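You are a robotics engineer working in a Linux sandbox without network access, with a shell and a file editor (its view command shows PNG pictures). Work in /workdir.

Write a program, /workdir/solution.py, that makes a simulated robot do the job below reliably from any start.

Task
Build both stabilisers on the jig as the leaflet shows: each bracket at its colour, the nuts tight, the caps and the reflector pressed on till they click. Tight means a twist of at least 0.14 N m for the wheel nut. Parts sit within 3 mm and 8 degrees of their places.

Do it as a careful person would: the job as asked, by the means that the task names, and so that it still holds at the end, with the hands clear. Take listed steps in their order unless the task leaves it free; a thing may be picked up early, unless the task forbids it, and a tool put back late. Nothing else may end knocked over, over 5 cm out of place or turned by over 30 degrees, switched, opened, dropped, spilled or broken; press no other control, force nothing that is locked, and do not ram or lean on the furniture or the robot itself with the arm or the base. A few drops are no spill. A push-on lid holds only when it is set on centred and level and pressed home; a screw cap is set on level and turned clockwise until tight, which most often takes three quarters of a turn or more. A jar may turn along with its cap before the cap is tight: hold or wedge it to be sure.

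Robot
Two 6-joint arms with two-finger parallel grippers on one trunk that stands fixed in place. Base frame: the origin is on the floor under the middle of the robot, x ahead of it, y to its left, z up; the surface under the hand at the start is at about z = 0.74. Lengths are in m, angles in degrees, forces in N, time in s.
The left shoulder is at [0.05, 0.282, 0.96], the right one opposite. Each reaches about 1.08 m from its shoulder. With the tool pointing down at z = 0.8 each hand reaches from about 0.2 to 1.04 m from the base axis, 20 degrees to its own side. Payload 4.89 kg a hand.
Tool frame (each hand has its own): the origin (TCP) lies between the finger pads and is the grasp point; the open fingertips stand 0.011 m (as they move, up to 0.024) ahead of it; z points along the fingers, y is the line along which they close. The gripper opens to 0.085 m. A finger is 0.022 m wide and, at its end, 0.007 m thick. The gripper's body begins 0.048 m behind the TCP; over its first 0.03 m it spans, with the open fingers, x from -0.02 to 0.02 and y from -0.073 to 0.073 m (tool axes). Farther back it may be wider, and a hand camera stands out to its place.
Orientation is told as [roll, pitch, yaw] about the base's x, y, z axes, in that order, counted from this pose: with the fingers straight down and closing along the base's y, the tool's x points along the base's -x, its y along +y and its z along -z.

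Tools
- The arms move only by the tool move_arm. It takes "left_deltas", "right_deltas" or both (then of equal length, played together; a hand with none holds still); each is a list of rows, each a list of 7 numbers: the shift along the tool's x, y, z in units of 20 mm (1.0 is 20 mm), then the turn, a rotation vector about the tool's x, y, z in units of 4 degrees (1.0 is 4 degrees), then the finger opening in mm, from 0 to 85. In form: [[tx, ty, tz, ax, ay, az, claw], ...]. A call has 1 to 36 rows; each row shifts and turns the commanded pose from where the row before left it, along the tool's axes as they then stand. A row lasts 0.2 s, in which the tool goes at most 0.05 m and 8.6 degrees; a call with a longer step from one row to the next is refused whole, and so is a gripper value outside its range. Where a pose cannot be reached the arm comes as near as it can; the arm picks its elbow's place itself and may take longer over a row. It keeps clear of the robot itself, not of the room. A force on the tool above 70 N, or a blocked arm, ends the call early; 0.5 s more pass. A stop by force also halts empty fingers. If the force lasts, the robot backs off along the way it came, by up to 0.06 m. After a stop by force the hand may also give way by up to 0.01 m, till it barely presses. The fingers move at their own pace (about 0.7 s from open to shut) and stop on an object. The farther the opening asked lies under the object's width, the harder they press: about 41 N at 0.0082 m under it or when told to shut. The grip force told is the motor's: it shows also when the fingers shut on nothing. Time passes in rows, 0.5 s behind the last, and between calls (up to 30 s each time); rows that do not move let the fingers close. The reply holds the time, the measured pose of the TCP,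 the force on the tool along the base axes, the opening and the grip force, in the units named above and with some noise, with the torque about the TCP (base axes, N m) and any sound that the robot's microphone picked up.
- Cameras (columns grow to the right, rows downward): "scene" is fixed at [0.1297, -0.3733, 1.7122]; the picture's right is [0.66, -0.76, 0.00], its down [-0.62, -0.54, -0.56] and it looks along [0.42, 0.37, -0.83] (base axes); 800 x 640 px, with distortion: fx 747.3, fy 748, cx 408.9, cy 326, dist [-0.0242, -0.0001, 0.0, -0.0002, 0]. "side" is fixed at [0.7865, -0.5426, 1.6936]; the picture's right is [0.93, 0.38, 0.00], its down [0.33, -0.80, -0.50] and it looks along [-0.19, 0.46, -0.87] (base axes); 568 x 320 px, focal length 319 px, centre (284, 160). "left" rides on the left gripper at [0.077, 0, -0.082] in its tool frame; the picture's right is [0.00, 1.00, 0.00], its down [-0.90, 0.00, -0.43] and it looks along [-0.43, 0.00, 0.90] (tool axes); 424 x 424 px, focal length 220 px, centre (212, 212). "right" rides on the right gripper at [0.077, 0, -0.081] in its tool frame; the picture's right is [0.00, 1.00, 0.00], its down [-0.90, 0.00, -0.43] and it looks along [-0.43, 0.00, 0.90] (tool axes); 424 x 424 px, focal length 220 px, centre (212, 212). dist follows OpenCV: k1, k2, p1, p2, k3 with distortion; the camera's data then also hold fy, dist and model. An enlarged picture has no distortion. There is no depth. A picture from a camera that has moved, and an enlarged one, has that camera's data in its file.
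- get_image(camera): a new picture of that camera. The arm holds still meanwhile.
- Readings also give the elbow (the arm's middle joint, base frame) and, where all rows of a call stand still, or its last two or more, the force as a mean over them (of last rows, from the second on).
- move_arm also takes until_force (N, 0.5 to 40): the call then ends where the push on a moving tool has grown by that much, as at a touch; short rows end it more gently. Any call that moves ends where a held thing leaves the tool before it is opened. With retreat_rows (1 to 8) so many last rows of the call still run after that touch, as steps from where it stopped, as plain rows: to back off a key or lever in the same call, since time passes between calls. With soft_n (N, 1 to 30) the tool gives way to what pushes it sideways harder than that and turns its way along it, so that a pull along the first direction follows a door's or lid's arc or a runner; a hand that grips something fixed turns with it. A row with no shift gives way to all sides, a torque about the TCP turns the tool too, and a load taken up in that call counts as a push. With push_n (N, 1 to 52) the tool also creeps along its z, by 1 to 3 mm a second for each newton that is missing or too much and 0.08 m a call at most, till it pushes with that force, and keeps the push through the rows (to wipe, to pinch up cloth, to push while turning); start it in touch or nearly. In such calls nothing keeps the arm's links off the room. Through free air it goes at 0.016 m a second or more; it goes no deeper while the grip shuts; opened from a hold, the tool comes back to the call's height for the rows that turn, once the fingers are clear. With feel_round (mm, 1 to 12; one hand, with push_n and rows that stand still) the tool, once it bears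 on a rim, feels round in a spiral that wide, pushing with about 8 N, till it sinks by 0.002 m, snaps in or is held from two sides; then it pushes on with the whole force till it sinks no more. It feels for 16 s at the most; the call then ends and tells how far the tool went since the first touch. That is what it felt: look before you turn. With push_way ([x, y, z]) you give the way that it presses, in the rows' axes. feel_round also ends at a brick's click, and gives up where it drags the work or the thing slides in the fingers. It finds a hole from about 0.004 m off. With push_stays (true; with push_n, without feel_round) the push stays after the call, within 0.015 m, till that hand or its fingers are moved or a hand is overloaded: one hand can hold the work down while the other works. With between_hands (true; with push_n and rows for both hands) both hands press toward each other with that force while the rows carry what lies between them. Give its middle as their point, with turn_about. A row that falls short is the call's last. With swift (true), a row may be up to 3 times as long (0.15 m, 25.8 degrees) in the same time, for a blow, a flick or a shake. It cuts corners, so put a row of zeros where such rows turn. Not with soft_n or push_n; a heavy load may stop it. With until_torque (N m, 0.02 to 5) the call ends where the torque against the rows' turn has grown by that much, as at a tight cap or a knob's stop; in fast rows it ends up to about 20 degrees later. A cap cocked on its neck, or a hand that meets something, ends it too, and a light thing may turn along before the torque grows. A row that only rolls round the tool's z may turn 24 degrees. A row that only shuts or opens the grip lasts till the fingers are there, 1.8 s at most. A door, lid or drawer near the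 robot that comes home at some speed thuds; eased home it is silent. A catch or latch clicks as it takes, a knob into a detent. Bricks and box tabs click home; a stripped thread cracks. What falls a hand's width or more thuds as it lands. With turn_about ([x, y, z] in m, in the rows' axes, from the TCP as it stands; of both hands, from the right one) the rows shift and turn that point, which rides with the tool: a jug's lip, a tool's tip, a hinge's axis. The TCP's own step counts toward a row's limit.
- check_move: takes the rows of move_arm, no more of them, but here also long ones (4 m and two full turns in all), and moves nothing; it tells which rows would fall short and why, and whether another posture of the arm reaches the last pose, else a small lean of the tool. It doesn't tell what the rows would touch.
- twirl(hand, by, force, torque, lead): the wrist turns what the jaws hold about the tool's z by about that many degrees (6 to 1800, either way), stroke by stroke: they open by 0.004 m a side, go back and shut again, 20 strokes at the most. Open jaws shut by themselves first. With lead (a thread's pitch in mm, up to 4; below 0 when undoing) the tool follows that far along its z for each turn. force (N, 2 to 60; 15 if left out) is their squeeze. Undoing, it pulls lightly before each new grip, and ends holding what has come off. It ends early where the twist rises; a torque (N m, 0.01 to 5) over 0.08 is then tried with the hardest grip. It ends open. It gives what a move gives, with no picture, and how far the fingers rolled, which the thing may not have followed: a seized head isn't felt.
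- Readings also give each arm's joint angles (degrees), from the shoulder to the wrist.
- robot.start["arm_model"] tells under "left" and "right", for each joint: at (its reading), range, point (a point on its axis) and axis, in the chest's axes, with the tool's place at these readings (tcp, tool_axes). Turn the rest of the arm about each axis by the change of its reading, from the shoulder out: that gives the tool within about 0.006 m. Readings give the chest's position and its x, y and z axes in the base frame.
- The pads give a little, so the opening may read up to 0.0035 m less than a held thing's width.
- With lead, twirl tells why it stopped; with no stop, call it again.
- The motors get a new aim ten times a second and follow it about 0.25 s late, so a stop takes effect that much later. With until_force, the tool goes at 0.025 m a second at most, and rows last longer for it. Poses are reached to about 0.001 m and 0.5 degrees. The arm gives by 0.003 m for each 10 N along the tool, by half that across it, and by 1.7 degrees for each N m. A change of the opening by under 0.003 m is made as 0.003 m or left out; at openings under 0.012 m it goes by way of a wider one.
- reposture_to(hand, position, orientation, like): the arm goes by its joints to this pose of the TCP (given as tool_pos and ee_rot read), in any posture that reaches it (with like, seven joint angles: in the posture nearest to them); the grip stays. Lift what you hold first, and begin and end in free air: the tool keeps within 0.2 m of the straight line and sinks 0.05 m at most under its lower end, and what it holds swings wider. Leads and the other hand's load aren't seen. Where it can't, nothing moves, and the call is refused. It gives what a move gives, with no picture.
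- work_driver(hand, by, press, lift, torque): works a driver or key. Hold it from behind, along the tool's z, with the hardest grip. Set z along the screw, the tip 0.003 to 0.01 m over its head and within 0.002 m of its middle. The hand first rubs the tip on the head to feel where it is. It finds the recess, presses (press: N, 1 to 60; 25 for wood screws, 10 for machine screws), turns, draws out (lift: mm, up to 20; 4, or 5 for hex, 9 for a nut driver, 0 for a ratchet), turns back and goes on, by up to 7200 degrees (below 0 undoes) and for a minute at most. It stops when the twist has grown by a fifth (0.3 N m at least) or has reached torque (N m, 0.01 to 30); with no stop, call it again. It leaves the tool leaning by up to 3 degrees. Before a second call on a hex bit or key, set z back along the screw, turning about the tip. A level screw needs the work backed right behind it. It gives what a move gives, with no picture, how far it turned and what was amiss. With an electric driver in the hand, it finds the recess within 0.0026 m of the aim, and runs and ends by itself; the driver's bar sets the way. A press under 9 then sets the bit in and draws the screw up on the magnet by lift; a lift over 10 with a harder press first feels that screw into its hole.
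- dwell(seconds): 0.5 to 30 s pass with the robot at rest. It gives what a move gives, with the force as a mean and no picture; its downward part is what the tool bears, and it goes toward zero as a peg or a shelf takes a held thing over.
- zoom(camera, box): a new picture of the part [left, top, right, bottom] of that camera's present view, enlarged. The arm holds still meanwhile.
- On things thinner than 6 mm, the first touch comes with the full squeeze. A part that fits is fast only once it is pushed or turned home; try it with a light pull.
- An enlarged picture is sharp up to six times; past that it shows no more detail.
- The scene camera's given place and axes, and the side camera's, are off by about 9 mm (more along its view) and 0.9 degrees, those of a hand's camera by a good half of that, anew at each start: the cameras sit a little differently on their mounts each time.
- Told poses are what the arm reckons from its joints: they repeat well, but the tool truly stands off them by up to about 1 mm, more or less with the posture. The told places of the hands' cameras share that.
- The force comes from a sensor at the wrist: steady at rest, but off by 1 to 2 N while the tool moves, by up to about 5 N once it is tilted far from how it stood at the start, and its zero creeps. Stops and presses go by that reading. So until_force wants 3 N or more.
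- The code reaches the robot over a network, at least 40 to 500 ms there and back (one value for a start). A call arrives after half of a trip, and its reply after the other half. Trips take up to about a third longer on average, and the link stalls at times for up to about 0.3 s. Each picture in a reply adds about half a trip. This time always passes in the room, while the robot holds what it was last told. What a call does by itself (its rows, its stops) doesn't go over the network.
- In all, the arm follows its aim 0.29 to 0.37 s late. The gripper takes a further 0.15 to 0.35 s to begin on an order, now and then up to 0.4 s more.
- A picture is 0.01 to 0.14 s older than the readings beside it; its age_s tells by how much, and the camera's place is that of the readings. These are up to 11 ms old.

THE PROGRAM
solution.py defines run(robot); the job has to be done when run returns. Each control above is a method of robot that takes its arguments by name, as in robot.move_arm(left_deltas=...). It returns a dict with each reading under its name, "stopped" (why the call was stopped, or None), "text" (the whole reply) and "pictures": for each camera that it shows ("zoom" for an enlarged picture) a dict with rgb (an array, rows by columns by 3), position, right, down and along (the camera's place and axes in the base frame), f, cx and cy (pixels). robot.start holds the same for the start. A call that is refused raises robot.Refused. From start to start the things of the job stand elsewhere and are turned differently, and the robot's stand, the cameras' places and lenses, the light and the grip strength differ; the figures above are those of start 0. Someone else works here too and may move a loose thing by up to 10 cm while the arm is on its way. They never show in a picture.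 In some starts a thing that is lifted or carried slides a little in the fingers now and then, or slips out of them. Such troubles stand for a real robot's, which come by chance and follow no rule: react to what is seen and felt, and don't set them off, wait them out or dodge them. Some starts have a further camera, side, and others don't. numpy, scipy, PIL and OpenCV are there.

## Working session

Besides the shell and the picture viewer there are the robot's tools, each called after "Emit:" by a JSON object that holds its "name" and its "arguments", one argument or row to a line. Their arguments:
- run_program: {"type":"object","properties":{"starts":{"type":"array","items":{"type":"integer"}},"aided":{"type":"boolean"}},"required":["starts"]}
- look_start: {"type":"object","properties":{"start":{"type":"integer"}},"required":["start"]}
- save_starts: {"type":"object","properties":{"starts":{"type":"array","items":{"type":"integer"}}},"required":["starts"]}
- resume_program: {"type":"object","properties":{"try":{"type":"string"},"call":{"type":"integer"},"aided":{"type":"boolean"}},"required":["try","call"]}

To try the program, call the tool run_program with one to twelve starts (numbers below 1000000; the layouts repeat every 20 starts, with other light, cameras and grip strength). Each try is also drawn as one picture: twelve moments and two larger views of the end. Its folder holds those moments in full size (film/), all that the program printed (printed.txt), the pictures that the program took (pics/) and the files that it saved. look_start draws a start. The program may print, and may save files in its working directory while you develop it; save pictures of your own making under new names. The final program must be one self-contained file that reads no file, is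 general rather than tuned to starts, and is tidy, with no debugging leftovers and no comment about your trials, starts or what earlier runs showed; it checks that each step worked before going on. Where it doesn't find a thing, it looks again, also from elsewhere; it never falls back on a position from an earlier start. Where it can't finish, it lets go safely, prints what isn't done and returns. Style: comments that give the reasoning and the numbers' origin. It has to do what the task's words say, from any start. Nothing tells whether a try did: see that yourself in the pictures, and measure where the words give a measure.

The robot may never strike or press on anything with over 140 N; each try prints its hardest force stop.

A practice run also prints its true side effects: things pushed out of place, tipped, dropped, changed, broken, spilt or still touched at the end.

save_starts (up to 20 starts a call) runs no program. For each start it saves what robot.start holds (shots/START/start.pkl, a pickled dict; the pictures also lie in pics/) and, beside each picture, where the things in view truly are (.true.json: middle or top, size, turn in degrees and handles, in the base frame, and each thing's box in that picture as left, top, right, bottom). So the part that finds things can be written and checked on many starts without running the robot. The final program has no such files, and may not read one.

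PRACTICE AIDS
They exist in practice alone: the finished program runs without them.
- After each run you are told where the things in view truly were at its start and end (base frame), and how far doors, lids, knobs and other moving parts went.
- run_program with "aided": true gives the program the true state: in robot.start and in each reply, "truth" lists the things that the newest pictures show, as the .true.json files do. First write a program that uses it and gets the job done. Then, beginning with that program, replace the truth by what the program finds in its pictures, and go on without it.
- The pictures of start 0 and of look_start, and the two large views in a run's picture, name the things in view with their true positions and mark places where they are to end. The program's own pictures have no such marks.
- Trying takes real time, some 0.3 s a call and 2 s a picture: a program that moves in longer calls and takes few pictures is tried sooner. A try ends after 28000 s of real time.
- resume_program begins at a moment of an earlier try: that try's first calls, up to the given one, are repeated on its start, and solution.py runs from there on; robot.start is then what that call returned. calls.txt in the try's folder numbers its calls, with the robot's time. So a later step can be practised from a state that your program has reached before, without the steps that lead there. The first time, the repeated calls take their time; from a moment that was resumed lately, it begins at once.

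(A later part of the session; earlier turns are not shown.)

```bash
cd /workdir && cat src/j_job.py
```

```text
# ------------------------------------------------------------------------------------ the job

# The leaflet's steps 2 to 11 (step 1 shows the jig), each first on the left side (1), then on the right,
# with the height over the table at which the part comes to rest.
Step = namedtuple("Step", "kind side height")
STEPS = [Step(kind.replace("bracket", f"{colour} bracket"), side, height)
         for kind, height in [("bolt", POCKET_FLOOR), ("bracket", BLOCK_TOP), ("spacer", 59), ("washer", 71), ("bush", 73),
                              ("wheel", 73), ("washer", 104), ("nut", 106), ("cap", 95)]
         for side, colour in [(1, "green"), (-1, "red")]] + [Step("reflector", -1, BLOCK_TOP + PLATE - STEP_DOWN)]
BOLT_TIP = POCKET_FLOOR + BOLT_LENGTH
TIGHT = 0.28  # N m: twice what the task asks, as the wrist reads twist to some 0.03 only
# Where to try a part that catches: along the tool's x, where the camera is least sure, and y, and a turn for the bolt's head.
PECKS = [(0, 0, 0), (1.2, 0, 0), (-1.2, 0, 0), (0, 0, 6), (0, 0, -6), (0, 1.2, 0), (0, -1.2, 0), (2.4, 0, 0), (-2.4, 0, 0)]


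def rise_for(step):
    """How far over its seat a part is clear of everything."""
    return {"bolt": 12, "reflector": 13}.get(step.kind, BOLT_TIP + 5 - step.height)


def mouth_for(step):
    """How far over its seat a part meets the close fit: pocket, hole, bush, boss, or else the bolt's tip."""
    return {"bolt": BLOCK_TOP - POCKET_FLOOR, "reflector": 7, "wheel": 31, "cap": 8}.get(step.kind, BOLT_TIP - step.height)


def slack_for(step):
    """How far over its seat a part may stop and yet be let go.

    A nut meets the thread 3 to 4 mm down the bolt.  A ring that binds half way, as the hand pulls it
    a little to one side, slides home once it is free, whereas pushing on would wedge it."""
    if step.kind in ("spacer", "washer", "bush"):
        return mouth_for(step) - 7
    return {"bolt": 2.5, "nut": 10.8, "reflector": 4.5, "wheel": 29}.get(step.kind, 4.0)


def drop_for(step):
    """How far over its seat a part may be let go where the fingers land on something first."""
    return min(slack_for(step), 6.0)


def centred_nut(in_hand, slack):
    """The wrist can only turn a nut that lies on the tool's axis, and leans no more than the pads give."""
    return angle(in_hand[:3, 2], -Z) < 6.5 + slack and abs(in_hand[0, 3]) < slack


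class Job(Lookout):
    def to_do(self):
        return [step for i, step in enumerate(STEPS) if i // 2 >= len(self.bench.built[step.side])]

    def built(self, side, kind):
        return next(body for body in reversed(self.bench.built[side]) if kind in body.kind)

    def nominal_seat(self, step):
        return self.bench.jig.T @ flat_pose(REFLECTOR_X * (step.kind == "reflector"), step.side * STATION_Y, step.height)

    def seat(self, step):
        """Where a part belongs, going by the part that takes it."""
        T = self.nominal_seat(step)
        if step.kind == "bolt":
            return T
        if step.kind == "reflector":
            return self.built(step.side, "bracket").T @ flat_pose(REFLECTOR_X, 0, PLATE - STEP_DOWN)
        kind, top = {"cap": ("wheel", 30), "wheel": ("bush", 31)}.get(step.kind, ("bolt", BOLT_LENGTH))
        below = next(s.height for s in STEPS if s.kind == kind)
        return pose(apply(self.built(step.side, kind).T, top * Z) + (step.height - below - top) * Z, T[:3, :3])

    def measure_seat(self, arm, step, yaw):
        """Measure what takes the part, with the same arm and nearly the same posture as will set it on."""
        jig = self.bench.jig
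        if step.kind == "bolt":
            body, focus = jig, apply(jig.T, circle(30, BLOCK_TOP, (-8, step.side * STATION_Y))[:, :3])
        elif step.kind == "reflector":
            body = self.built(step.side, "bracket")
            focus = apply(body.T, circle(24, PLATE - STEP_DOWN, (REFLECTOR_X - 8, 0))[:, :3])
        elif step.kind == "cap":
            body = self.built(step.side, "wheel")
            focus = body.outline()
        else:
            body = self.built(step.side, "bush" if step.kind == "wheel" else "bolt")
            focus = body.outline()[body.outline()[:, 2] > TABLE + step.height]
        views = self.look_at(arm, body, focus, yaw, margin=8)
        if not self.measure(body, views, (1.5, 1.5, 1, 0.1, 0.1, 0.3) if body is jig else (1.5, 1.5, 1, 1, 1, 0.5), reach=2.5):
            if body is not jig:  # something may have knocked it: see to the topmost part
                top = self.bench.built[step.side][-1]
                if not self.measure(top, self.look_at(arm, top), (2, 2, 2, 3, 3, 3)):
                    raise self.bench.lose(top, "has come off its seat")
            raise Trouble(f"can't make out the {body.kind} under the next part")

    # Putting parts aside

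    def ranked(self, places, part, least_room):
        """Of some places for a part, those well on the table and with room around them, the handiest first."""
        (low, high), jig = self.bench.table, self.bench.jig
        wheels = [Body(step.kind, self.nominal_seat(step)) for step in STEPS if step.kind == "wheel"]
        gaps = [body.distance(places + height * Z) for body in self.bench.bodies(part) + wheels for height in (0, 40, 75)]
        room = np.min(gaps, axis=0) - part.shape.radius
        stretch = sum(ramp(apart(places, arm.shoulder), 780, 900) for arm in self.arms.values())
        cost = 7 * ramp(room, 70, -20) + 2 * stretch + 2 * ramp(abs(places[:, 1]), 230, CROSSING)
        cost += (apart(places, part.middle) + apart(places, jig.middle)) / 300
        fit = (room > least_room) & ((places[:, :2] > low + 60) & (places[:, :2] < high - 60)).all(axis=1)
        return places[fit][np.argsort(cost[fit])]

    def bare_spots(self, part):
        """Three places, well apart, at which a part could be set down."""
        grid = np.array([(x, y, 0) for x in range(-460, 200, 20) for y in range(-460, 461, 20)])
        spots = []
        for spot in self.ranked(grid + (*self.bench.jig.middle[:2], TABLE + 5), part, 20):
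            if len(spots) < 3 and all(apart(spot, other) > 70 for other in spots):
                spots.append(spot)
        return spots

    def plan_aside(self, part, arms):
        spots, others = self.bare_spots(part), self.bench.bodies(part)

        def wish(in_hand):
            return toppling(max(angle(in_hand[:3, 2], -Z) - 55, 0))

        def onward(arm, in_hand, width):
            rests = (plan_rest(arm, part.kind, in_hand, width, spot, others) for spot in spots)
            return next((rest[0] - wish(in_hand) for rest in rests if rest), None)

        return plan_pick(part, arms, others, self.failed, wish, onward)

    def set_down(self, arm):
        """Stand the held part on a bare spot.  It may tip as it is let go, so it is then looked for."""
        rests = (plan_rest(arm, arm.part.kind, arm.in_hand, arm.width, spot, self.bench.bodies()) for spot in self.bare_spots(arm.load(arm.T)[0]))
        rest = next((rest[1] for rest in rests if rest), None)
        if rest is None:
            raise Trouble(f"no room to set the {arm.part.kind} down")
        self.travel(arm, shifted(rest, 30 * Z))
        arm.feel([(-26 * Z, 4), (-8 * Z, 1.2), (-40 * Z, 2.5)], force=4)
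        self.let_go(arm, self.bench.lost)

    def in_the_way(self, step, part):
        """Another loose part that lies where this one goes, or that the fingers couldn't get at once it is there."""
        placed = Body(step.kind, self.nominal_seat(step)).outline()
        return next((other for other in self.bench.loose
                     if other is not part and apart(other.outline()[:, None], placed).min() < 16), None)

    def put_aside(self, part):
        """Take a part to a bare spot, or else first its nearest loose neighbour."""
        neighbours = sorted(self.bench.loose, key=lambda other: other.distance(part.outline()).min() - 99 * (other is part))
        for other in neighbours[:3]:
            plan = self.plan_aside(other, dict.fromkeys(self.arms.values(), 0.0))
            if plan and other.distance(part.outline()).min() < 60:
                self.take(other, plan, self.plan_aside)
                self.lift(plan.arm)
                return self.set_down(plan.arm)
        self.drag(part)

    def plan_drag(self, part):
        top = vec(*part.middle[:2], part.outline()[:, 2].max() + 3)
        places = top + [length * way(direction) for length in (15, 30, 50, 75, 100) for direction in range(0, 360, 30)]
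        return plan_drag(part, self.arms.values(), self.bench.bodies(part), self.ranked(places, part, -np.inf) - top)

    def drag(self, part):
        """Draw a part that no grip fits around into the open, under the shut fingertips."""
        plan = self.plan_drag(part)
        trouble = self.bench.lose(part, "can't be got at")
        if not plan:
            raise trouble
        arm, (entry, over, start, end) = plan
        self.call_on(arm)
        arm.grip(0)
        self.travel(arm, entry)
        if not arm.move(over, 5, until_force=8) and arm.feel([(-13 * Z, 1.2)], force=4):
            arm.press(arm.between(arm.aim, shifted(arm.aim, end[:3, 3] - start[:3, 3]), 4), 5)
        moved = (arm.T[:3, 3] - start[:3, 3]) * (1, 1, 0)
        part.T = shifted(part.T, moved)
        for T in (over, entry):
            arm.move(shifted(T, moved), 5, until_force=15)

    # Mounting

    def plan_mount(self, step, part, arms, ignoring=()):
        seat, others = self.seat(step), self.bench.bodies(part, *ignoring)

        def wish(in_hand):
            lean = angle(in_hand[:3, 2], -Z)
            if step.kind == "nut":
                return lean / 2 if centred_nut(in_hand, 1) else None
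            return lean / 12 if lean < (65 if step.kind == "washer" else 35) else None

        def onward(arm, in_hand, width):
            placed = plan_place(arm, part.kind, in_hand, width, seat, rise_for(step), others, drop_for(step) - 2.2)
            return placed and placed[0]

        return plan_pick(part, arms, others, self.failed, wish, onward)

    def take(self, part, plan, planner):
        """Look closely at a part, plan again with what that shows, and grip it."""
        self.call_on(plan.arm)
        views = self.look_at(plan.arm, part, yaw=heading(plan.hold.T[:3, 1]) - 90)
        if not self.measure(part, views, (3, 3, 2, 4, 4, 6), reach=4.0):
            raise self.bench.lose(part, "is no longer where it was")
        if part.shape.radius < 35 and angle(part.axis, Z) < 4:  # a small part stands more level than pictures can tell
            part.T = turned(part.T, aligning(part.axis, Z), part.middle)
        part.T = shifted(part.T, max(TABLE - apply(part.T, part.shape.skin)[:, 2].min(), 0) * Z)  # it can't lie in the table
        plan = planner(part, {plan.arm: 0.0})
        if not plan:
            raise Trouble(f"no way to take the {part.kind} as it lies")
        self.grasp(part, plan)

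    def sits(self, part, step, slack=2.5):
        """Whether a part is on its seat, or up to `slack` over it."""
        off = inv(self.seat(step)) @ (turned_over(part) if part.kind in REVERSIBLE and part.axis[2] < 0 else part).T
        askew = abs(heading(off[:3, 0])) if "bracket" in part.kind else 0
        return apart(off[:3, 3], 0 * Z) < 2.5 and -2.5 < off[2, 3] < slack and max(angle(off[:3, 2], Z), 2 * askew) < 7

    def advance(self, step):
        """Mount the handiest part for a step, or else do what has to come first."""
        arms, seat = {arm: 0.0 if arm.side == step.side else 0.6 for arm in self.arms.values()}, self.seat(step)[:3, 3]
        parts = sorted((p for p in self.bench.loose if p.kind == step.kind), key=lambda p: apart(p.middle, seat))
        if not parts:
            self.survey()
            raise Trouble(f"a {step.kind} was missing")
        if step.kind != "nut" and self.sits(parts[0], step):  # it has slid home by itself
            self.bench.loose.remove(parts[0])
            self.bench.built[step.side].append(parts[0])
            self.call_on(self.arms[step.side])
            self.arms[step.side].heard = ""
            return self.finish(self.arms[step.side], step, parts[0])
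        threaded = step.kind == "nut" and self.sits(parts[0], step, slack_for(step))
        parts = parts[:1] if threaded else parts
        plans = [(plan.cost - step.side * part.middle[1] / 200, part, plan) for part in parts for plan in [self.plan_mount(step, part, arms)] if plan]
        _, part, plan = min(plans, key=lambda option: option[0], default=(0, parts[0], None))
        blocker = self.in_the_way(step, part)
        if not plan and not blocker:
            # Either a neighbour crowds the fingers, or the part has to be stood up or brought within reach.
            crowded = self.plan_mount(step, part, arms, ignoring=self.bench.loose)
            rest = [other for other in self.bench.loose if other is not part]
            blocker = min(rest, key=lambda other: other.distance(np.vstack([part.outline(), seat])).min()) if crowded else part
        if blocker:
            return self.put_aside(blocker)
        arm = plan.arm
        self.call_on(arm)
        seated = self.tool_at_seat(step, arm, inv(plan.hold.T) @ plan.part.T, plan.hold.width, part)
        self.measure_seat(arm, step, heading(seated[:3, 1]) - 90)
        self.take(part, plan, functools.partial(self.plan_mount, step))
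        if not threaded:
            self.lift(arm)
            self.put_on(arm, step)
        if step.kind == "nut":
            self.screw_on(arm, step)
        seat = self.seat(step)
        part = self.let_go(arm, self.bench.built[step.side])
        part.T = pose(seat[:3, 3], aligning(part.axis, Z) @ part.T[:3, :3])
        self.finish(arm, step, part)

    def tool_at_seat(self, step, arm, in_hand, width, *but):
        placed = plan_place(arm, step.kind, in_hand, width, self.seat(step), rise_for(step), self.bench.bodies(*but), drop_for(step))
        if not placed or step.kind == "nut" and not centred_nut(in_hand, 2.5):
            raise Trouble(f"the {step.kind} sits too askew in the fingers")
        return placed[1]

    def lower(self, arm, step, seated):
        """Lower the held part by feel from just over its seat's mouth.  Returns how far over the seat it stopped."""
        mouth = mouth_for(step)
        if not arm.move(shifted(seated, (mouth + 3) * Z), 3, until_force=5):
            arm.settle(shifted(seated, (mouth + 3) * Z))
            arm.feel([(-7 * Z, 1.2), (-max(mouth - 7, 0) * Z, 4), (-5.5 * Z, 1)])
        return arm.T[2, 3] - seated[2, 3]

    def put_on(self, arm, step):
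        """Bring the held part over its seat and set it on, trying a little to each side if it catches."""
        def aim():
            # One picture fixes a wide part, but leaves the depth of a slim one open once it has slid.
            if arm.part.shape.radius < 50 and step.kind != "washer" and change(arm.part.at(arm.gripped), arm.part.at(arm.in_hand)) > 3.5:
                raise Trouble(f"the {step.kind} has slid in the fingers")
            return self.tool_at_seat(step, arm, arm.in_hand, arm.width)

        for _ in range(2):
            for _ in range(3):
                self.travel(arm, arm.drawn_in(shifted(aim(), (rise_for(step) + 7) * Z)))
                if self.measure_in_hand(arm) < 1.5:
                    break
            seated = aim()
            arm.move(shifted(seated, rise_for(step) * Z), 4)
            arm.heard = ""
            for x, y, turn in (peck for peck in PECKS if step.kind == "bolt" or not peck[2]):
                tried = turned(seated, rot(Z, turn), self.seat(step)[:3, 3])
                short = self.lower(arm, step, shifted(tried, rot(Z, heading(seated[:3, 1]) - 90) @ (x, y, 0)))
                if short < slack_for(step):
                    return
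                if abs(short - mouth_for(step)) > 4:  # it caught elsewhere
                    break
                arm.feel([((mouth_for(step) + 3.5 - short) * Z, 2)], force=15)
            arm.feel([((seated[2, 3] + rise_for(step) + 5 - arm.T[2, 3]) * Z, 5)], force=15)
        raise Trouble(f"the {step.kind} won't go on")

    def screw_on(self, arm, step):
        """Run the nut down the M10 thread, some six turns of 1.5 mm.  A stretched arm drifts as it twirls,
        so after every turn and a half the open fingers are brought back around the nut."""
        start, travel = arm.T, arm.load(arm.T)[0].T[2, 3] - self.seat(step)[2, 3]
        for turns in np.arange(1.5, 15, 1.5):
            arm.twirl(by=540, force=15, lead=1.5, torque=TIGHT)
            if arm.reply["stopped"]:
                break
            around = pose(start[:3, 3] - min(1.5 * turns, travel) * Z, aligning(arm.T[:3, 2], start[:3, 2]) @ arm.T[:3, :3])
            if np.linalg.norm(around[:3, 3] - arm.T[:3, 3]) > 1.5:
                arm.move(around, 1.5, until_force=6)
        if "twist" not in (arm.reply["stopped"] or ""):
            self.let_go(arm, self.bench.lost)
            raise Trouble("the nut didn't come tight")

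    def press_home(self, arm, part):
        """Press with the shut fingertips till it clicks.  Fingers that still gripped it might pull it off again."""
        top = apply(part.T, part.shape.skin[:, 2].max() * Z)
        yaws = [heading(arm.T[:3, 1]) - 90 + turn for turn in (0, 30, -30, 60, -60, 90, -90)]
        poses = [tool_pose(top + fingertip(0) * Z, yaw, rot(way(arm.bearing(top) + 90), -lean) @ -Z) for lean in (0, 6, 12) for yaw in yaws]
        for T in poses:
            if arm.reaches(T) and crowding(hand_points(arm, T, 0), Z, self.bench.bodies(part)) is not None:
                self.travel(arm, arm.drawn_in(shifted(T, 30 * Z)))
                arm.grip(0)
                arm.move(shifted(T, 12 * Z), 10)
                if arm.feel([(-7 * Z, 3), (-9 * Z, 1.2)]):
                    for force in (20, 32, 42, 51):  # push fits take up to 45 N
                        if not arm.clicked():
                            arm.press([arm.aim] * 8, force)
                arm.move(shifted(T, 20 * Z), 8)
                break
        if not arm.clicked():
            raise self.bench.lose(part, "didn't click")

    def finish(self, arm, step, part):
        if step.kind in ("cap", "reflector"):
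            self.press_home(arm, part)
        views = self.look_at(arm, part, yaw=heading(arm.T[:3, 1]) - 90)
        if not (self.measure(part, views, (1.5, 1.5, 2, 2, 2, 3)) and self.sits(part, step)):
            raise self.bench.lose(part, "isn't on its seat")

    def found_at_seat(self, step):
        """Look for a part that was lost near its seat there, where colours don't tell it from what is under it."""
        part, seat, arm = self.bench.lost[-1], self.seat(step), self.arms[step.side]
        if part.kind != step.kind or apart(part.T[:3, 3], seat[:3, 3]) > 40:
            return False
        guesses = [part.at(shifted(seat, height * Z)) for height in (5, 0, 10)] + [part.at(part.T)]
        self.call_on(arm)
        views = self.look_at(arm, guesses[0])
        best = max(guesses, key=lambda guess: self.measure(guess, views, (1.5, 1.5, 3, 3, 3, 3)) * guess.score)
        if best.score > 0.55:
            self.bench.lost.pop()
            self.bench.loose.append(best)
        return best.score > 0.55

    def next_move(self, stuck):
        holder = next((arm for arm in self.arms.values() if arm.part), None)
        if holder and holder.dropped():
            self.let_go(holder, self.bench.lost)
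        elif holder:
            self.set_down(holder)
        elif stuck or not self.bench.jig:
            self.survey()
        elif not self.bench.lost:
            self.advance(self.to_do()[0])
        elif not self.found_at_seat(self.to_do()[0]):
            self.find_again()

    def work(self):
        """Make move after move, until all is built or too many in a row have brought nothing.

        Clearing a crowded part takes up to ten moves; past that, the bench is not as it is thought to be."""
        fewest, idle = len(STEPS), 0
        while self.to_do() and idle < 36:
            try:
                self.next_move(stuck=idle in (13, 25))
            except (Trouble, self.robot.Refused, ValueError, IndexError) as trouble:  # the last two: a fit with no data
                print(f"Setback: {trouble}.")
            fewest, idle = min(fewest, len(self.to_do())), 0 if len(self.to_do()) < fewest else idle + 1

    def withdraw(self):
        for arm in sorted(self.arms.values(), key=lambda arm: -arm.T[0, 3]):
            try:
                if arm.part:
                    self.set_down(arm)
                self.park(arm)
            except Trouble as trouble:
                print(f"The {arm.name} hand stays where it is: {trouble}.")


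def run(robot):
    job = Job(robot)
    job.work()
    job.withdraw()
    left = [f"{'left' if step.side > 0 else 'right'} {step.kind}" for step in job.to_do()]
    print(f"Not done: {', '.join(left)}." if left else "Both stabilisers are built.")
```

```bash
cd /workdir && grep -nE "#|\"\"\"" solution.py | grep -iE "\b(start|starts|trial|tries|try|run|runs|earlier|showed|layout|truth|debug|todo|practice|aided)\b" | cut -c1-190; echo; grep -nE "open\(|pickle|json|import |print\(|imwrite|save" solution.py; python3 -m pyflakes solution.py 2>/dev/null | head; free -m; nproc
```

```text
426:    """Origin on the table under the bolt's socket; x runs outwards, and y is mirrored on the right."""
1061:        """Run through poses, one row each.  Returns why the arm was stopped, or None."""
1118:        """Run through poses while pressing straight down."""
1803:# Where to try a part that catches: along the tool's x, where the camera is least sure, and y, and a turn for the bolt's head.
2083:        """Run the nut down the M10 thread, some six turns of 1.5 mm.  A stretched arm drifts as it twirls,

9:import functools
10:import itertools
11:from collections import namedtuple
13:import cv2
14:import numpy as np
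15:from scipy.optimize import least_squares
16:from scipy.spatial.transform import Rotation
2159:                print(f"Setback: {trouble}.")
2169:                print(f"The {arm.name} hand stays where it is: {trouble}.")
2177:    print(f"Not done: {', '.join(left)}." if left else "Both stabilisers are built.")
               total        used        free      shared  buff/cache   available
Mem:            3984         374        3090          13         765        3610
Swap:              0           0           0
2
```

```bash
cd /workdir && cat src/i_look.py src/h_hands.py
```

```text
# ------------------------------------------------------------------------------------ looking for things

# What there is to find, in the order of the search: each find explains what it hides of the later ones.
STOCK = {"jig": 1, "wheel": 2, "leaflet": 2, "board": 2, "green bracket": 1, "red bracket": 1, "stand": 2, "cap": 2,
         "reflector": 1, "bush": 2, "bolt": 2, "washer": 4, "nut": 2, "spacer": 2}
LOOKOUT = TABLE + 310  # the fingers then pass 35 mm over a leaflet
# Rows of panoramas as x and the tool's forward lean, with the distances to the arm's side.  The first
# sweep covers all within easy reach; the others look from in between and from further out.
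SWEEPS = [([(720, 15), (490, 0)], (500, 300, 100)), ([(780, 25), (610, 0), (390, -5)], (600, 400, 200, 0)),
          ([(680, -12), (520, 25)], (450, 250, 50))]


class Lookout(Hands):
    def sweep(self, rows, columns):
        views = []
        for side, arm in self.arms.items():
            self.call_on(arm)
            for number, (x, lean) in enumerate(rows):
                for y in columns[::-1 if number % 2 else 1]:
                    T = arm.drawn_in(tool_pose((x, side * y, LOOKOUT), 0, rot(Y, -lean) @ -Z))
                    if arm.reaches(T) and self.gap(arm, T, 25) >= 25:
                        self.travel(arm, T, claw=85)
                        views.append(arm.panorama())
        return views

    def get_ready(self):
        """Calibrate both cameras on a first sweep, and return its pictures."""
        arms = list(self.arms.values())
        for arm in arms:
            arm.move(shifted(arm.aim, max(LOOKOUT - arm.aim[2, 3], 0) * Z), claw=85)
        pads = [arm.find_pads() for arm in arms]
        views = self.sweep(*SWEEPS[0])
        for arm in arms:
            arm.wood = commonest_tint([view for view in views if view.arm is arm])
        calibrate(arms, pads, views)
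        return views

    def take_stock(self, views):
        """Put all that the pictures show on the bench.  Returns the kinds that are short."""
        bench, short = self.bench, []
        settled = [bench.jig, *bench.built[1], *bench.built[-1]] if bench.built[1] else []
        search = Search(views, (150, -1000), (1400, 1000), settled)
        bench.table = search.table()
        search.confine(*bench.table)
        for kind, count in STOCK.items():
            count -= sum(body.kind == kind for body in settled)
            if count and len(search.find(kind, count)) < count and kind not in ("stand", "board"):
                short.append(kind)
        found = [body for body in search.known if body not in settled]
        bench.jig = next((body for body in search.known if body.kind == "jig"), None)
        bench.fixed = [body for body in found if body.kind in FIXTURES and body is not bench.jig]
        bench.loose, bench.lost = [body for body in found if body.kind not in FIXTURES], []
        wall = Body("wall", pose((bench.table[1][0], 0, TABLE)), Shape([Box((0, 100), (-1500, 1500), (0, 1500))]))
        bench.clutter = [wall, *search.clutter()]
        return short

    def survey(self):
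        """Find everything, looking again from elsewhere while something is missing."""
        views = []
        for rows, columns in SWEEPS:
            views += self.get_ready() if self.arms[1].wood is None else self.sweep(rows, columns)
            if not self.take_stock(views):
                return

    def find_again(self):
        """Look for a lost part around where it was last, and failing that everywhere."""
        part = self.bench.lost[-1]
        centre, views = vec(*part.middle[:2], TABLE + 20), []
        arm = min(self.arms.values(), key=lambda arm: apart(arm.shoulder, centre) + 100 * (apart(arm.T[:3, 3], centre) > 200))
        self.call_on(arm)
        area = centre + circle(135, 0)[:, :3]  # someone may have moved it by 100 mm
        for direction in (60, 120, 180, 240, 300):
            place = centre + 110 * way(direction) + (LOOKOUT - centre[2]) * Z
            T = arm.drawn_in(tool_pose(place, 0, unit(centre - place)))
            if arm.reaches(T) and self.gap(arm, T, 25) >= 25:
                self.travel(arm, T, claw=85)
                views.append(arm.picture(area))
        found = views and Search(views, area.min(axis=0), area.max(axis=0), self.bench.around(part, 400)).find(part.kind, 1)
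        if found and found[0].score > 0.5:
            self.bench.lost.pop()
            self.bench.loose += found
        else:
            self.survey()

# ------------------------------------------------------------------------------------ moving about and handling

class Bench:
    """What stands where."""

    def __init__(self):
        self.table, self.jig, self.fixed, self.clutter = None, None, [], []
        self.loose, self.lost, self.built = [], [], {1: [], -1: []}

    def bodies(self, *but):
        everything = [self.jig, *self.fixed, *self.clutter, *self.loose, *self.built[1], *self.built[-1]]
        return [body for body in everything if body and body not in but]

    def around(self, body, reach=150):
        """The things near one whose shapes are known."""
        return [b for b in self.bodies(body, *self.clutter)
                if np.linalg.norm(b.middle - body.middle) < b.shape.radius + body.shape.radius + reach]

    def lose(self, part, why):
        """The Trouble to raise when a part has to be looked for again."""
        for group in (self.loose, *self.built.values()):
            group[:] = [body for body in group if body is not part]
        self.lost.append(part)
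        return Trouble(f"the {part.kind} {why}")


SURE = 0.35  # agreement of edges from which a fit counts as the thing; bare wood gives about 0.1


def change(a, b):
    """How far two poses of a body differ: mm, with three degrees counting as one."""
    return np.linalg.norm(a.middle - b.middle) + np.linalg.norm(rotvec(a.T[:3, :3].T @ b.T[:3, :3])) / 3


class Hands:
    """The two arms over the bench.  One works while the other waits near its shoulder."""

    def __init__(self, robot):
        self.robot, self.bench, self.failed = robot, Bench(), []
        self.arms = {1: Arm(robot, "left"), -1: Arm(robot, "right")}

    def gap(self, arm, T, enough):
        points = np.vstack([hand_points(arm, T, arm.claw)[::-3], arm.links(T), *map(body_points, arm.load(T))])
        return clearance(points, self.bench.bodies(), enough)

    def travel(self, arm, T, claw=None):
        """Go to a pose in free air by the first route that is clear: straight, or ever higher and nearer."""
        need = min(12.0, self.gap(arm, arm.aim, 14) - 1, self.gap(arm, T, 14) - 1)
        routes = []
        for height, back in ((0, 0), (80, 0), (115, 0), (150, 0), (190, 0), (230, 0), (230, 120), (300, 200)):
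            stops = [shifted(P, max(TABLE + height - P[2, 3], 0) * Z) for P in (arm.aim, T)]
            stops = [arm.aim, *(arm.drawn_in(shifted(P, back * way(heading(arm.shoulder - P[:3, 3])))) for P in stops), T]
            legs = [(A, B) for A, B in zip(stops, stops[1:]) if not np.allclose(A, B)] if height else [(arm.aim, T)]
            least = need
            for P in (P for A, B in legs for P in arm.between(A, B, 14)):
                least = min(least, self.gap(arm, P, need) if arm.posture(P)[0] > -3 else -99)
                if least < min(need, 0) - 5:
                    break
            routes.append((least, legs))
            if least >= need:
                break
        least, legs = max(routes, key=lambda route: route[0])
        if least < min(need, 0) - 2:
            raise Trouble("no clear way for the arm")
        # The arm lags a third of a second; a row of rest at each corner keeps it from cutting across.
        if arm.play([P for A, B in legs for P in (*arm.between(A, B), B)][:-1], claw):
            raise Trouble(f"the arm was stopped: {arm.reply['stopped']}")
        if np.linalg.norm(arm.T[:3, 3] - T[:3, 3]) > 12 or angle(arm.T[:3, 2], T[:3, 2]) > 4:
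            arm.barred.append(arm.joints(T)[0])
            raise Trouble("the arm fell short of its goal")

    def park(self, arm):
        home = tool_pose(arm.shoulder + vec(300, 330 * arm.side, 90))
        if np.linalg.norm(arm.T[:3, 3] - home[:3, 3]) > 20:
            self.travel(arm, home)

    def call_on(self, arm):
        self.park(self.arms[-arm.side])

    def viewpoints(self, arm, body, focus, yaw):
        """Two tool poses from which the camera sees most of a body near the focus points, from well apart."""
        centre, screens, options = focus.mean(axis=0), self.bench.around(body), []
        size = np.linalg.norm(focus - centre, axis=1).max()
        for turn, x, y in itertools.product((0, 50, -50, 100, -100), (0, 70), (-55, 55)):
            for height in (85, 125, 185):
                R = tool_pose(centre, yaw + turn)[:3, :3]
                T = arm.drawn_in(pose(centre - R @ (x, y, height + 0.7 * size), R))
                if arm.reaches(T) and self.gap(arm, T, 15) >= 15:
                    view = arm.preview(T)
                    points = apply(body.T, visible_edges(body, view, screens)[:, :3])
                    shown = np.sum(np.linalg.norm(points - centre, axis=1) < size + 5)
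                    options.append((shown * np.sqrt(view.scale(centre)) * (1 - abs(turn) / 500), T, view.eye - centre))
                    break
        if len(options) < 2:
            raise Trouble(f"no view of the {body.kind}")
        pair = max(itertools.combinations(options, 2), key=lambda p: p[0][0] * p[1][0] * min(angle(p[0][2], p[1][2]), 28))
        return sorted((T for _, T, _ in pair), key=lambda T: len(arm.between(arm.aim, T)))

    def look_at(self, arm, body, focus=None, yaw=None, margin=10.0):
        """Two close pictures of a body, or of some points on it."""
        focus = body.outline() if focus is None else focus
        yaw = arm.bearing(focus[0]) if yaw is None else yaw
        views = []
        for T in self.viewpoints(arm, body, focus, yaw):
            self.travel(arm, T)
            views.append(arm.picture(focus, margin))
        return views

    def measure(self, body, views, spread, reach=3.0):
        """Fit a body to pictures, more widely if need be, and keep the new pose if they bear it out."""
        guesses = [body.at(body.T @ flat_pose(0, 0, 0, turn)) for turn in HEX_TURNS.get(body.kind, [0]) if not turn or spread[5] > 1]
        best, screens = Body(body.kind, body.T), self.bench.around(body)
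        for wider, guess in itertools.product((1, 2.5), guesses):
            if wider == 1 or best.score < 0.55:
                fit = refine(guess, views, wider * vec(*spread), screens, wider * reach)
                best = fit if fit.score > best.score + 0.02 * wider ** 2 else best
        if body.kind == "bolt":  # the pocket allows 4 degrees, and a fit of the whole bolt is led by its shank
            head = refine(Body("bolt head", best.T), views, (1, 1, 0.5, 0, 0, 10), screens, 1.5, best.T[:3, :3])
            best.T = pose(best.T[:3, 3], head.T[:3, :3])
        body.T, body.score = best.T if best.score >= SURE else body.T, best.score
        return best.score >= SURE

    def measure_in_hand(self, arm):
        """See how the held part sits, and return by how much that has changed.

        One picture says little of depth, so a part is taken to sit still, or else to have slid or swung
        a little between the pads, and only then to be anywhere."""
        def picture(margin):
            view = arm.picture(arm.load(arm.T)[0].outline(), margin)
            view.screens = [arm.fingers(arm.T)]
            return [view]

        views, held, axes = picture(8), arm.load(arm.T)[0], arm.T[:3, :3]
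        best = refine(held, views, (0.8, 1, 0.5, 0.5, 1, 0.5), reach=2.0, axes=axes)
        if change(held, best) > 1.0:
            slid = refine(best, views, (0.8, 0.7, 2.5, 1, 5, 3), reach=2.0, axes=axes, prior=held.T)
            best = slid if slid.score > best.score - 0.03 else best
        if best.score < max(0.45, 0.8 * arm.part.score):
            views, pivot = picture(10 + 0.5 * held.shape.radius), apply(arm.T, (fingertip(arm.width) - 8) * Z)
            guesses = [held.at(shifted(turned(held.T, rot(axes[:, 1], swing), pivot), axes @ (x, 0, z)))
                       for swing in range(-60, 61, 6) for x in (0, -3, 3, -6, 6) for z in (0, -3, 3, 6, 10)]
            for guess in sorted(guesses, key=lambda body: -agreement(body, views, slack=1.2))[:10]:
                fit = refine(guess, views, (2, 0.7, 2.5, 8 if held.kind == "washer" else 1.5, 6, 5), reach=3.0, axes=axes)
                best = fit if fit.score > best.score + 0.04 else best
        if best.score < SURE:
            raise Trouble(f"can't make out the {held.kind} in the fingers")
        arm.in_hand, arm.part.score = inv(arm.T) @ best.T, best.score
        return change(held, best)

    def grasp(self, part, plan):
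        arm, hold, above = plan.arm, plan.hold, hover(part, plan.hold)
        self.failed.append(hold.T)
        self.travel(arm, above, claw=plan.opening)
        # A last look, as someone may have moved the part meanwhile.
        view = arm.picture(part.outline(), 8)
        again = refine(part, [view], (1.5, 1.5, 0.3, 0.5, 0.5, 1), self.bench.around(part))
        hidden = len(visible_edges(part, view, self.bench.around(part))) < 25
        if not hidden and (again.score < 0.5 * part.score or np.linalg.norm(again.middle - part.middle) > 3):
            raise self.bench.lose(part, "is no longer where it was")
        # A washer that lies flat offers so little rim that the fingertips have to slide on what it lies on.
        flat = part.kind == "washer" and touches(hand_points(arm, shifted(hold.T, -2 * Z), hold.width), self.bench.bodies(part))
        legs = [(hold.T[:3, 3] - above[:3, 3] + 4 * hold.up, 5), (-(8 if flat else 4) * hold.up, 1.3)]
        if arm.feel(legs) and (arm.T[:3, 3] - hold.T[:3, 3]) @ hold.up > 2.5:
            arm.move(above, 10)
            raise self.bench.lose(part, "or something beside it was in the fingers' way")
        if flat:  # close gently, or it shoots out
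            arm.grip(hold.width + 2)
            arm.grip(hold.width - 1)
        # 5 mm under the width presses with some 25 N, 9 mm with the full 41 N.
        arm.grip(hold.width - (5 if flat or part.kind == "reflector" else 9))
        if not -3.5 < arm.opening - hold.width < 2.5:
            arm.grip(plan.opening)
            arm.move(above, 10)
            raise self.bench.lose(part, "didn't come between the fingers")
        self.bench.loose.remove(part)
        arm.part, arm.in_hand, arm.width = plan.part.at(plan.part.T), inv(arm.T) @ plan.part.T, hold.width
        arm.in_hand[1, 3] = (inv(hold.T) @ plan.part.T)[1, 3]  # the fingers have centred it
        arm.gripped = arm.in_hand

    def lift(self, arm):
        if arm.feel([(10 * Z, 3), (25 * Z, 5)], force=15):
            part = self.let_go(arm, self.bench.lost)
            raise Trouble(f"the {part.kind} is caught")
        self.failed.pop()
        self.measure_in_hand(arm)

    def let_go(self, arm, group):
        """Open the fingers and draw them off upwards.  The part joins a list of the bench."""
        body, arm.part = arm.load(arm.T)[0], None
        group.append(body)
        arm.grip(arm.width + RELEASE)
        tips, up = apply(arm.T, fingertip(arm.width) * Z), way_up(arm.T)
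        near = np.vstack([b.outline() for b in (body, *self.bench.around(body))])
        rise = near[apart(near, tips) < 30, 2].max(initial=tips[2]) - tips[2]
        arm.feel([(up * np.clip(rise + 8, 15, 75), 5)], force=12)
        return body
```

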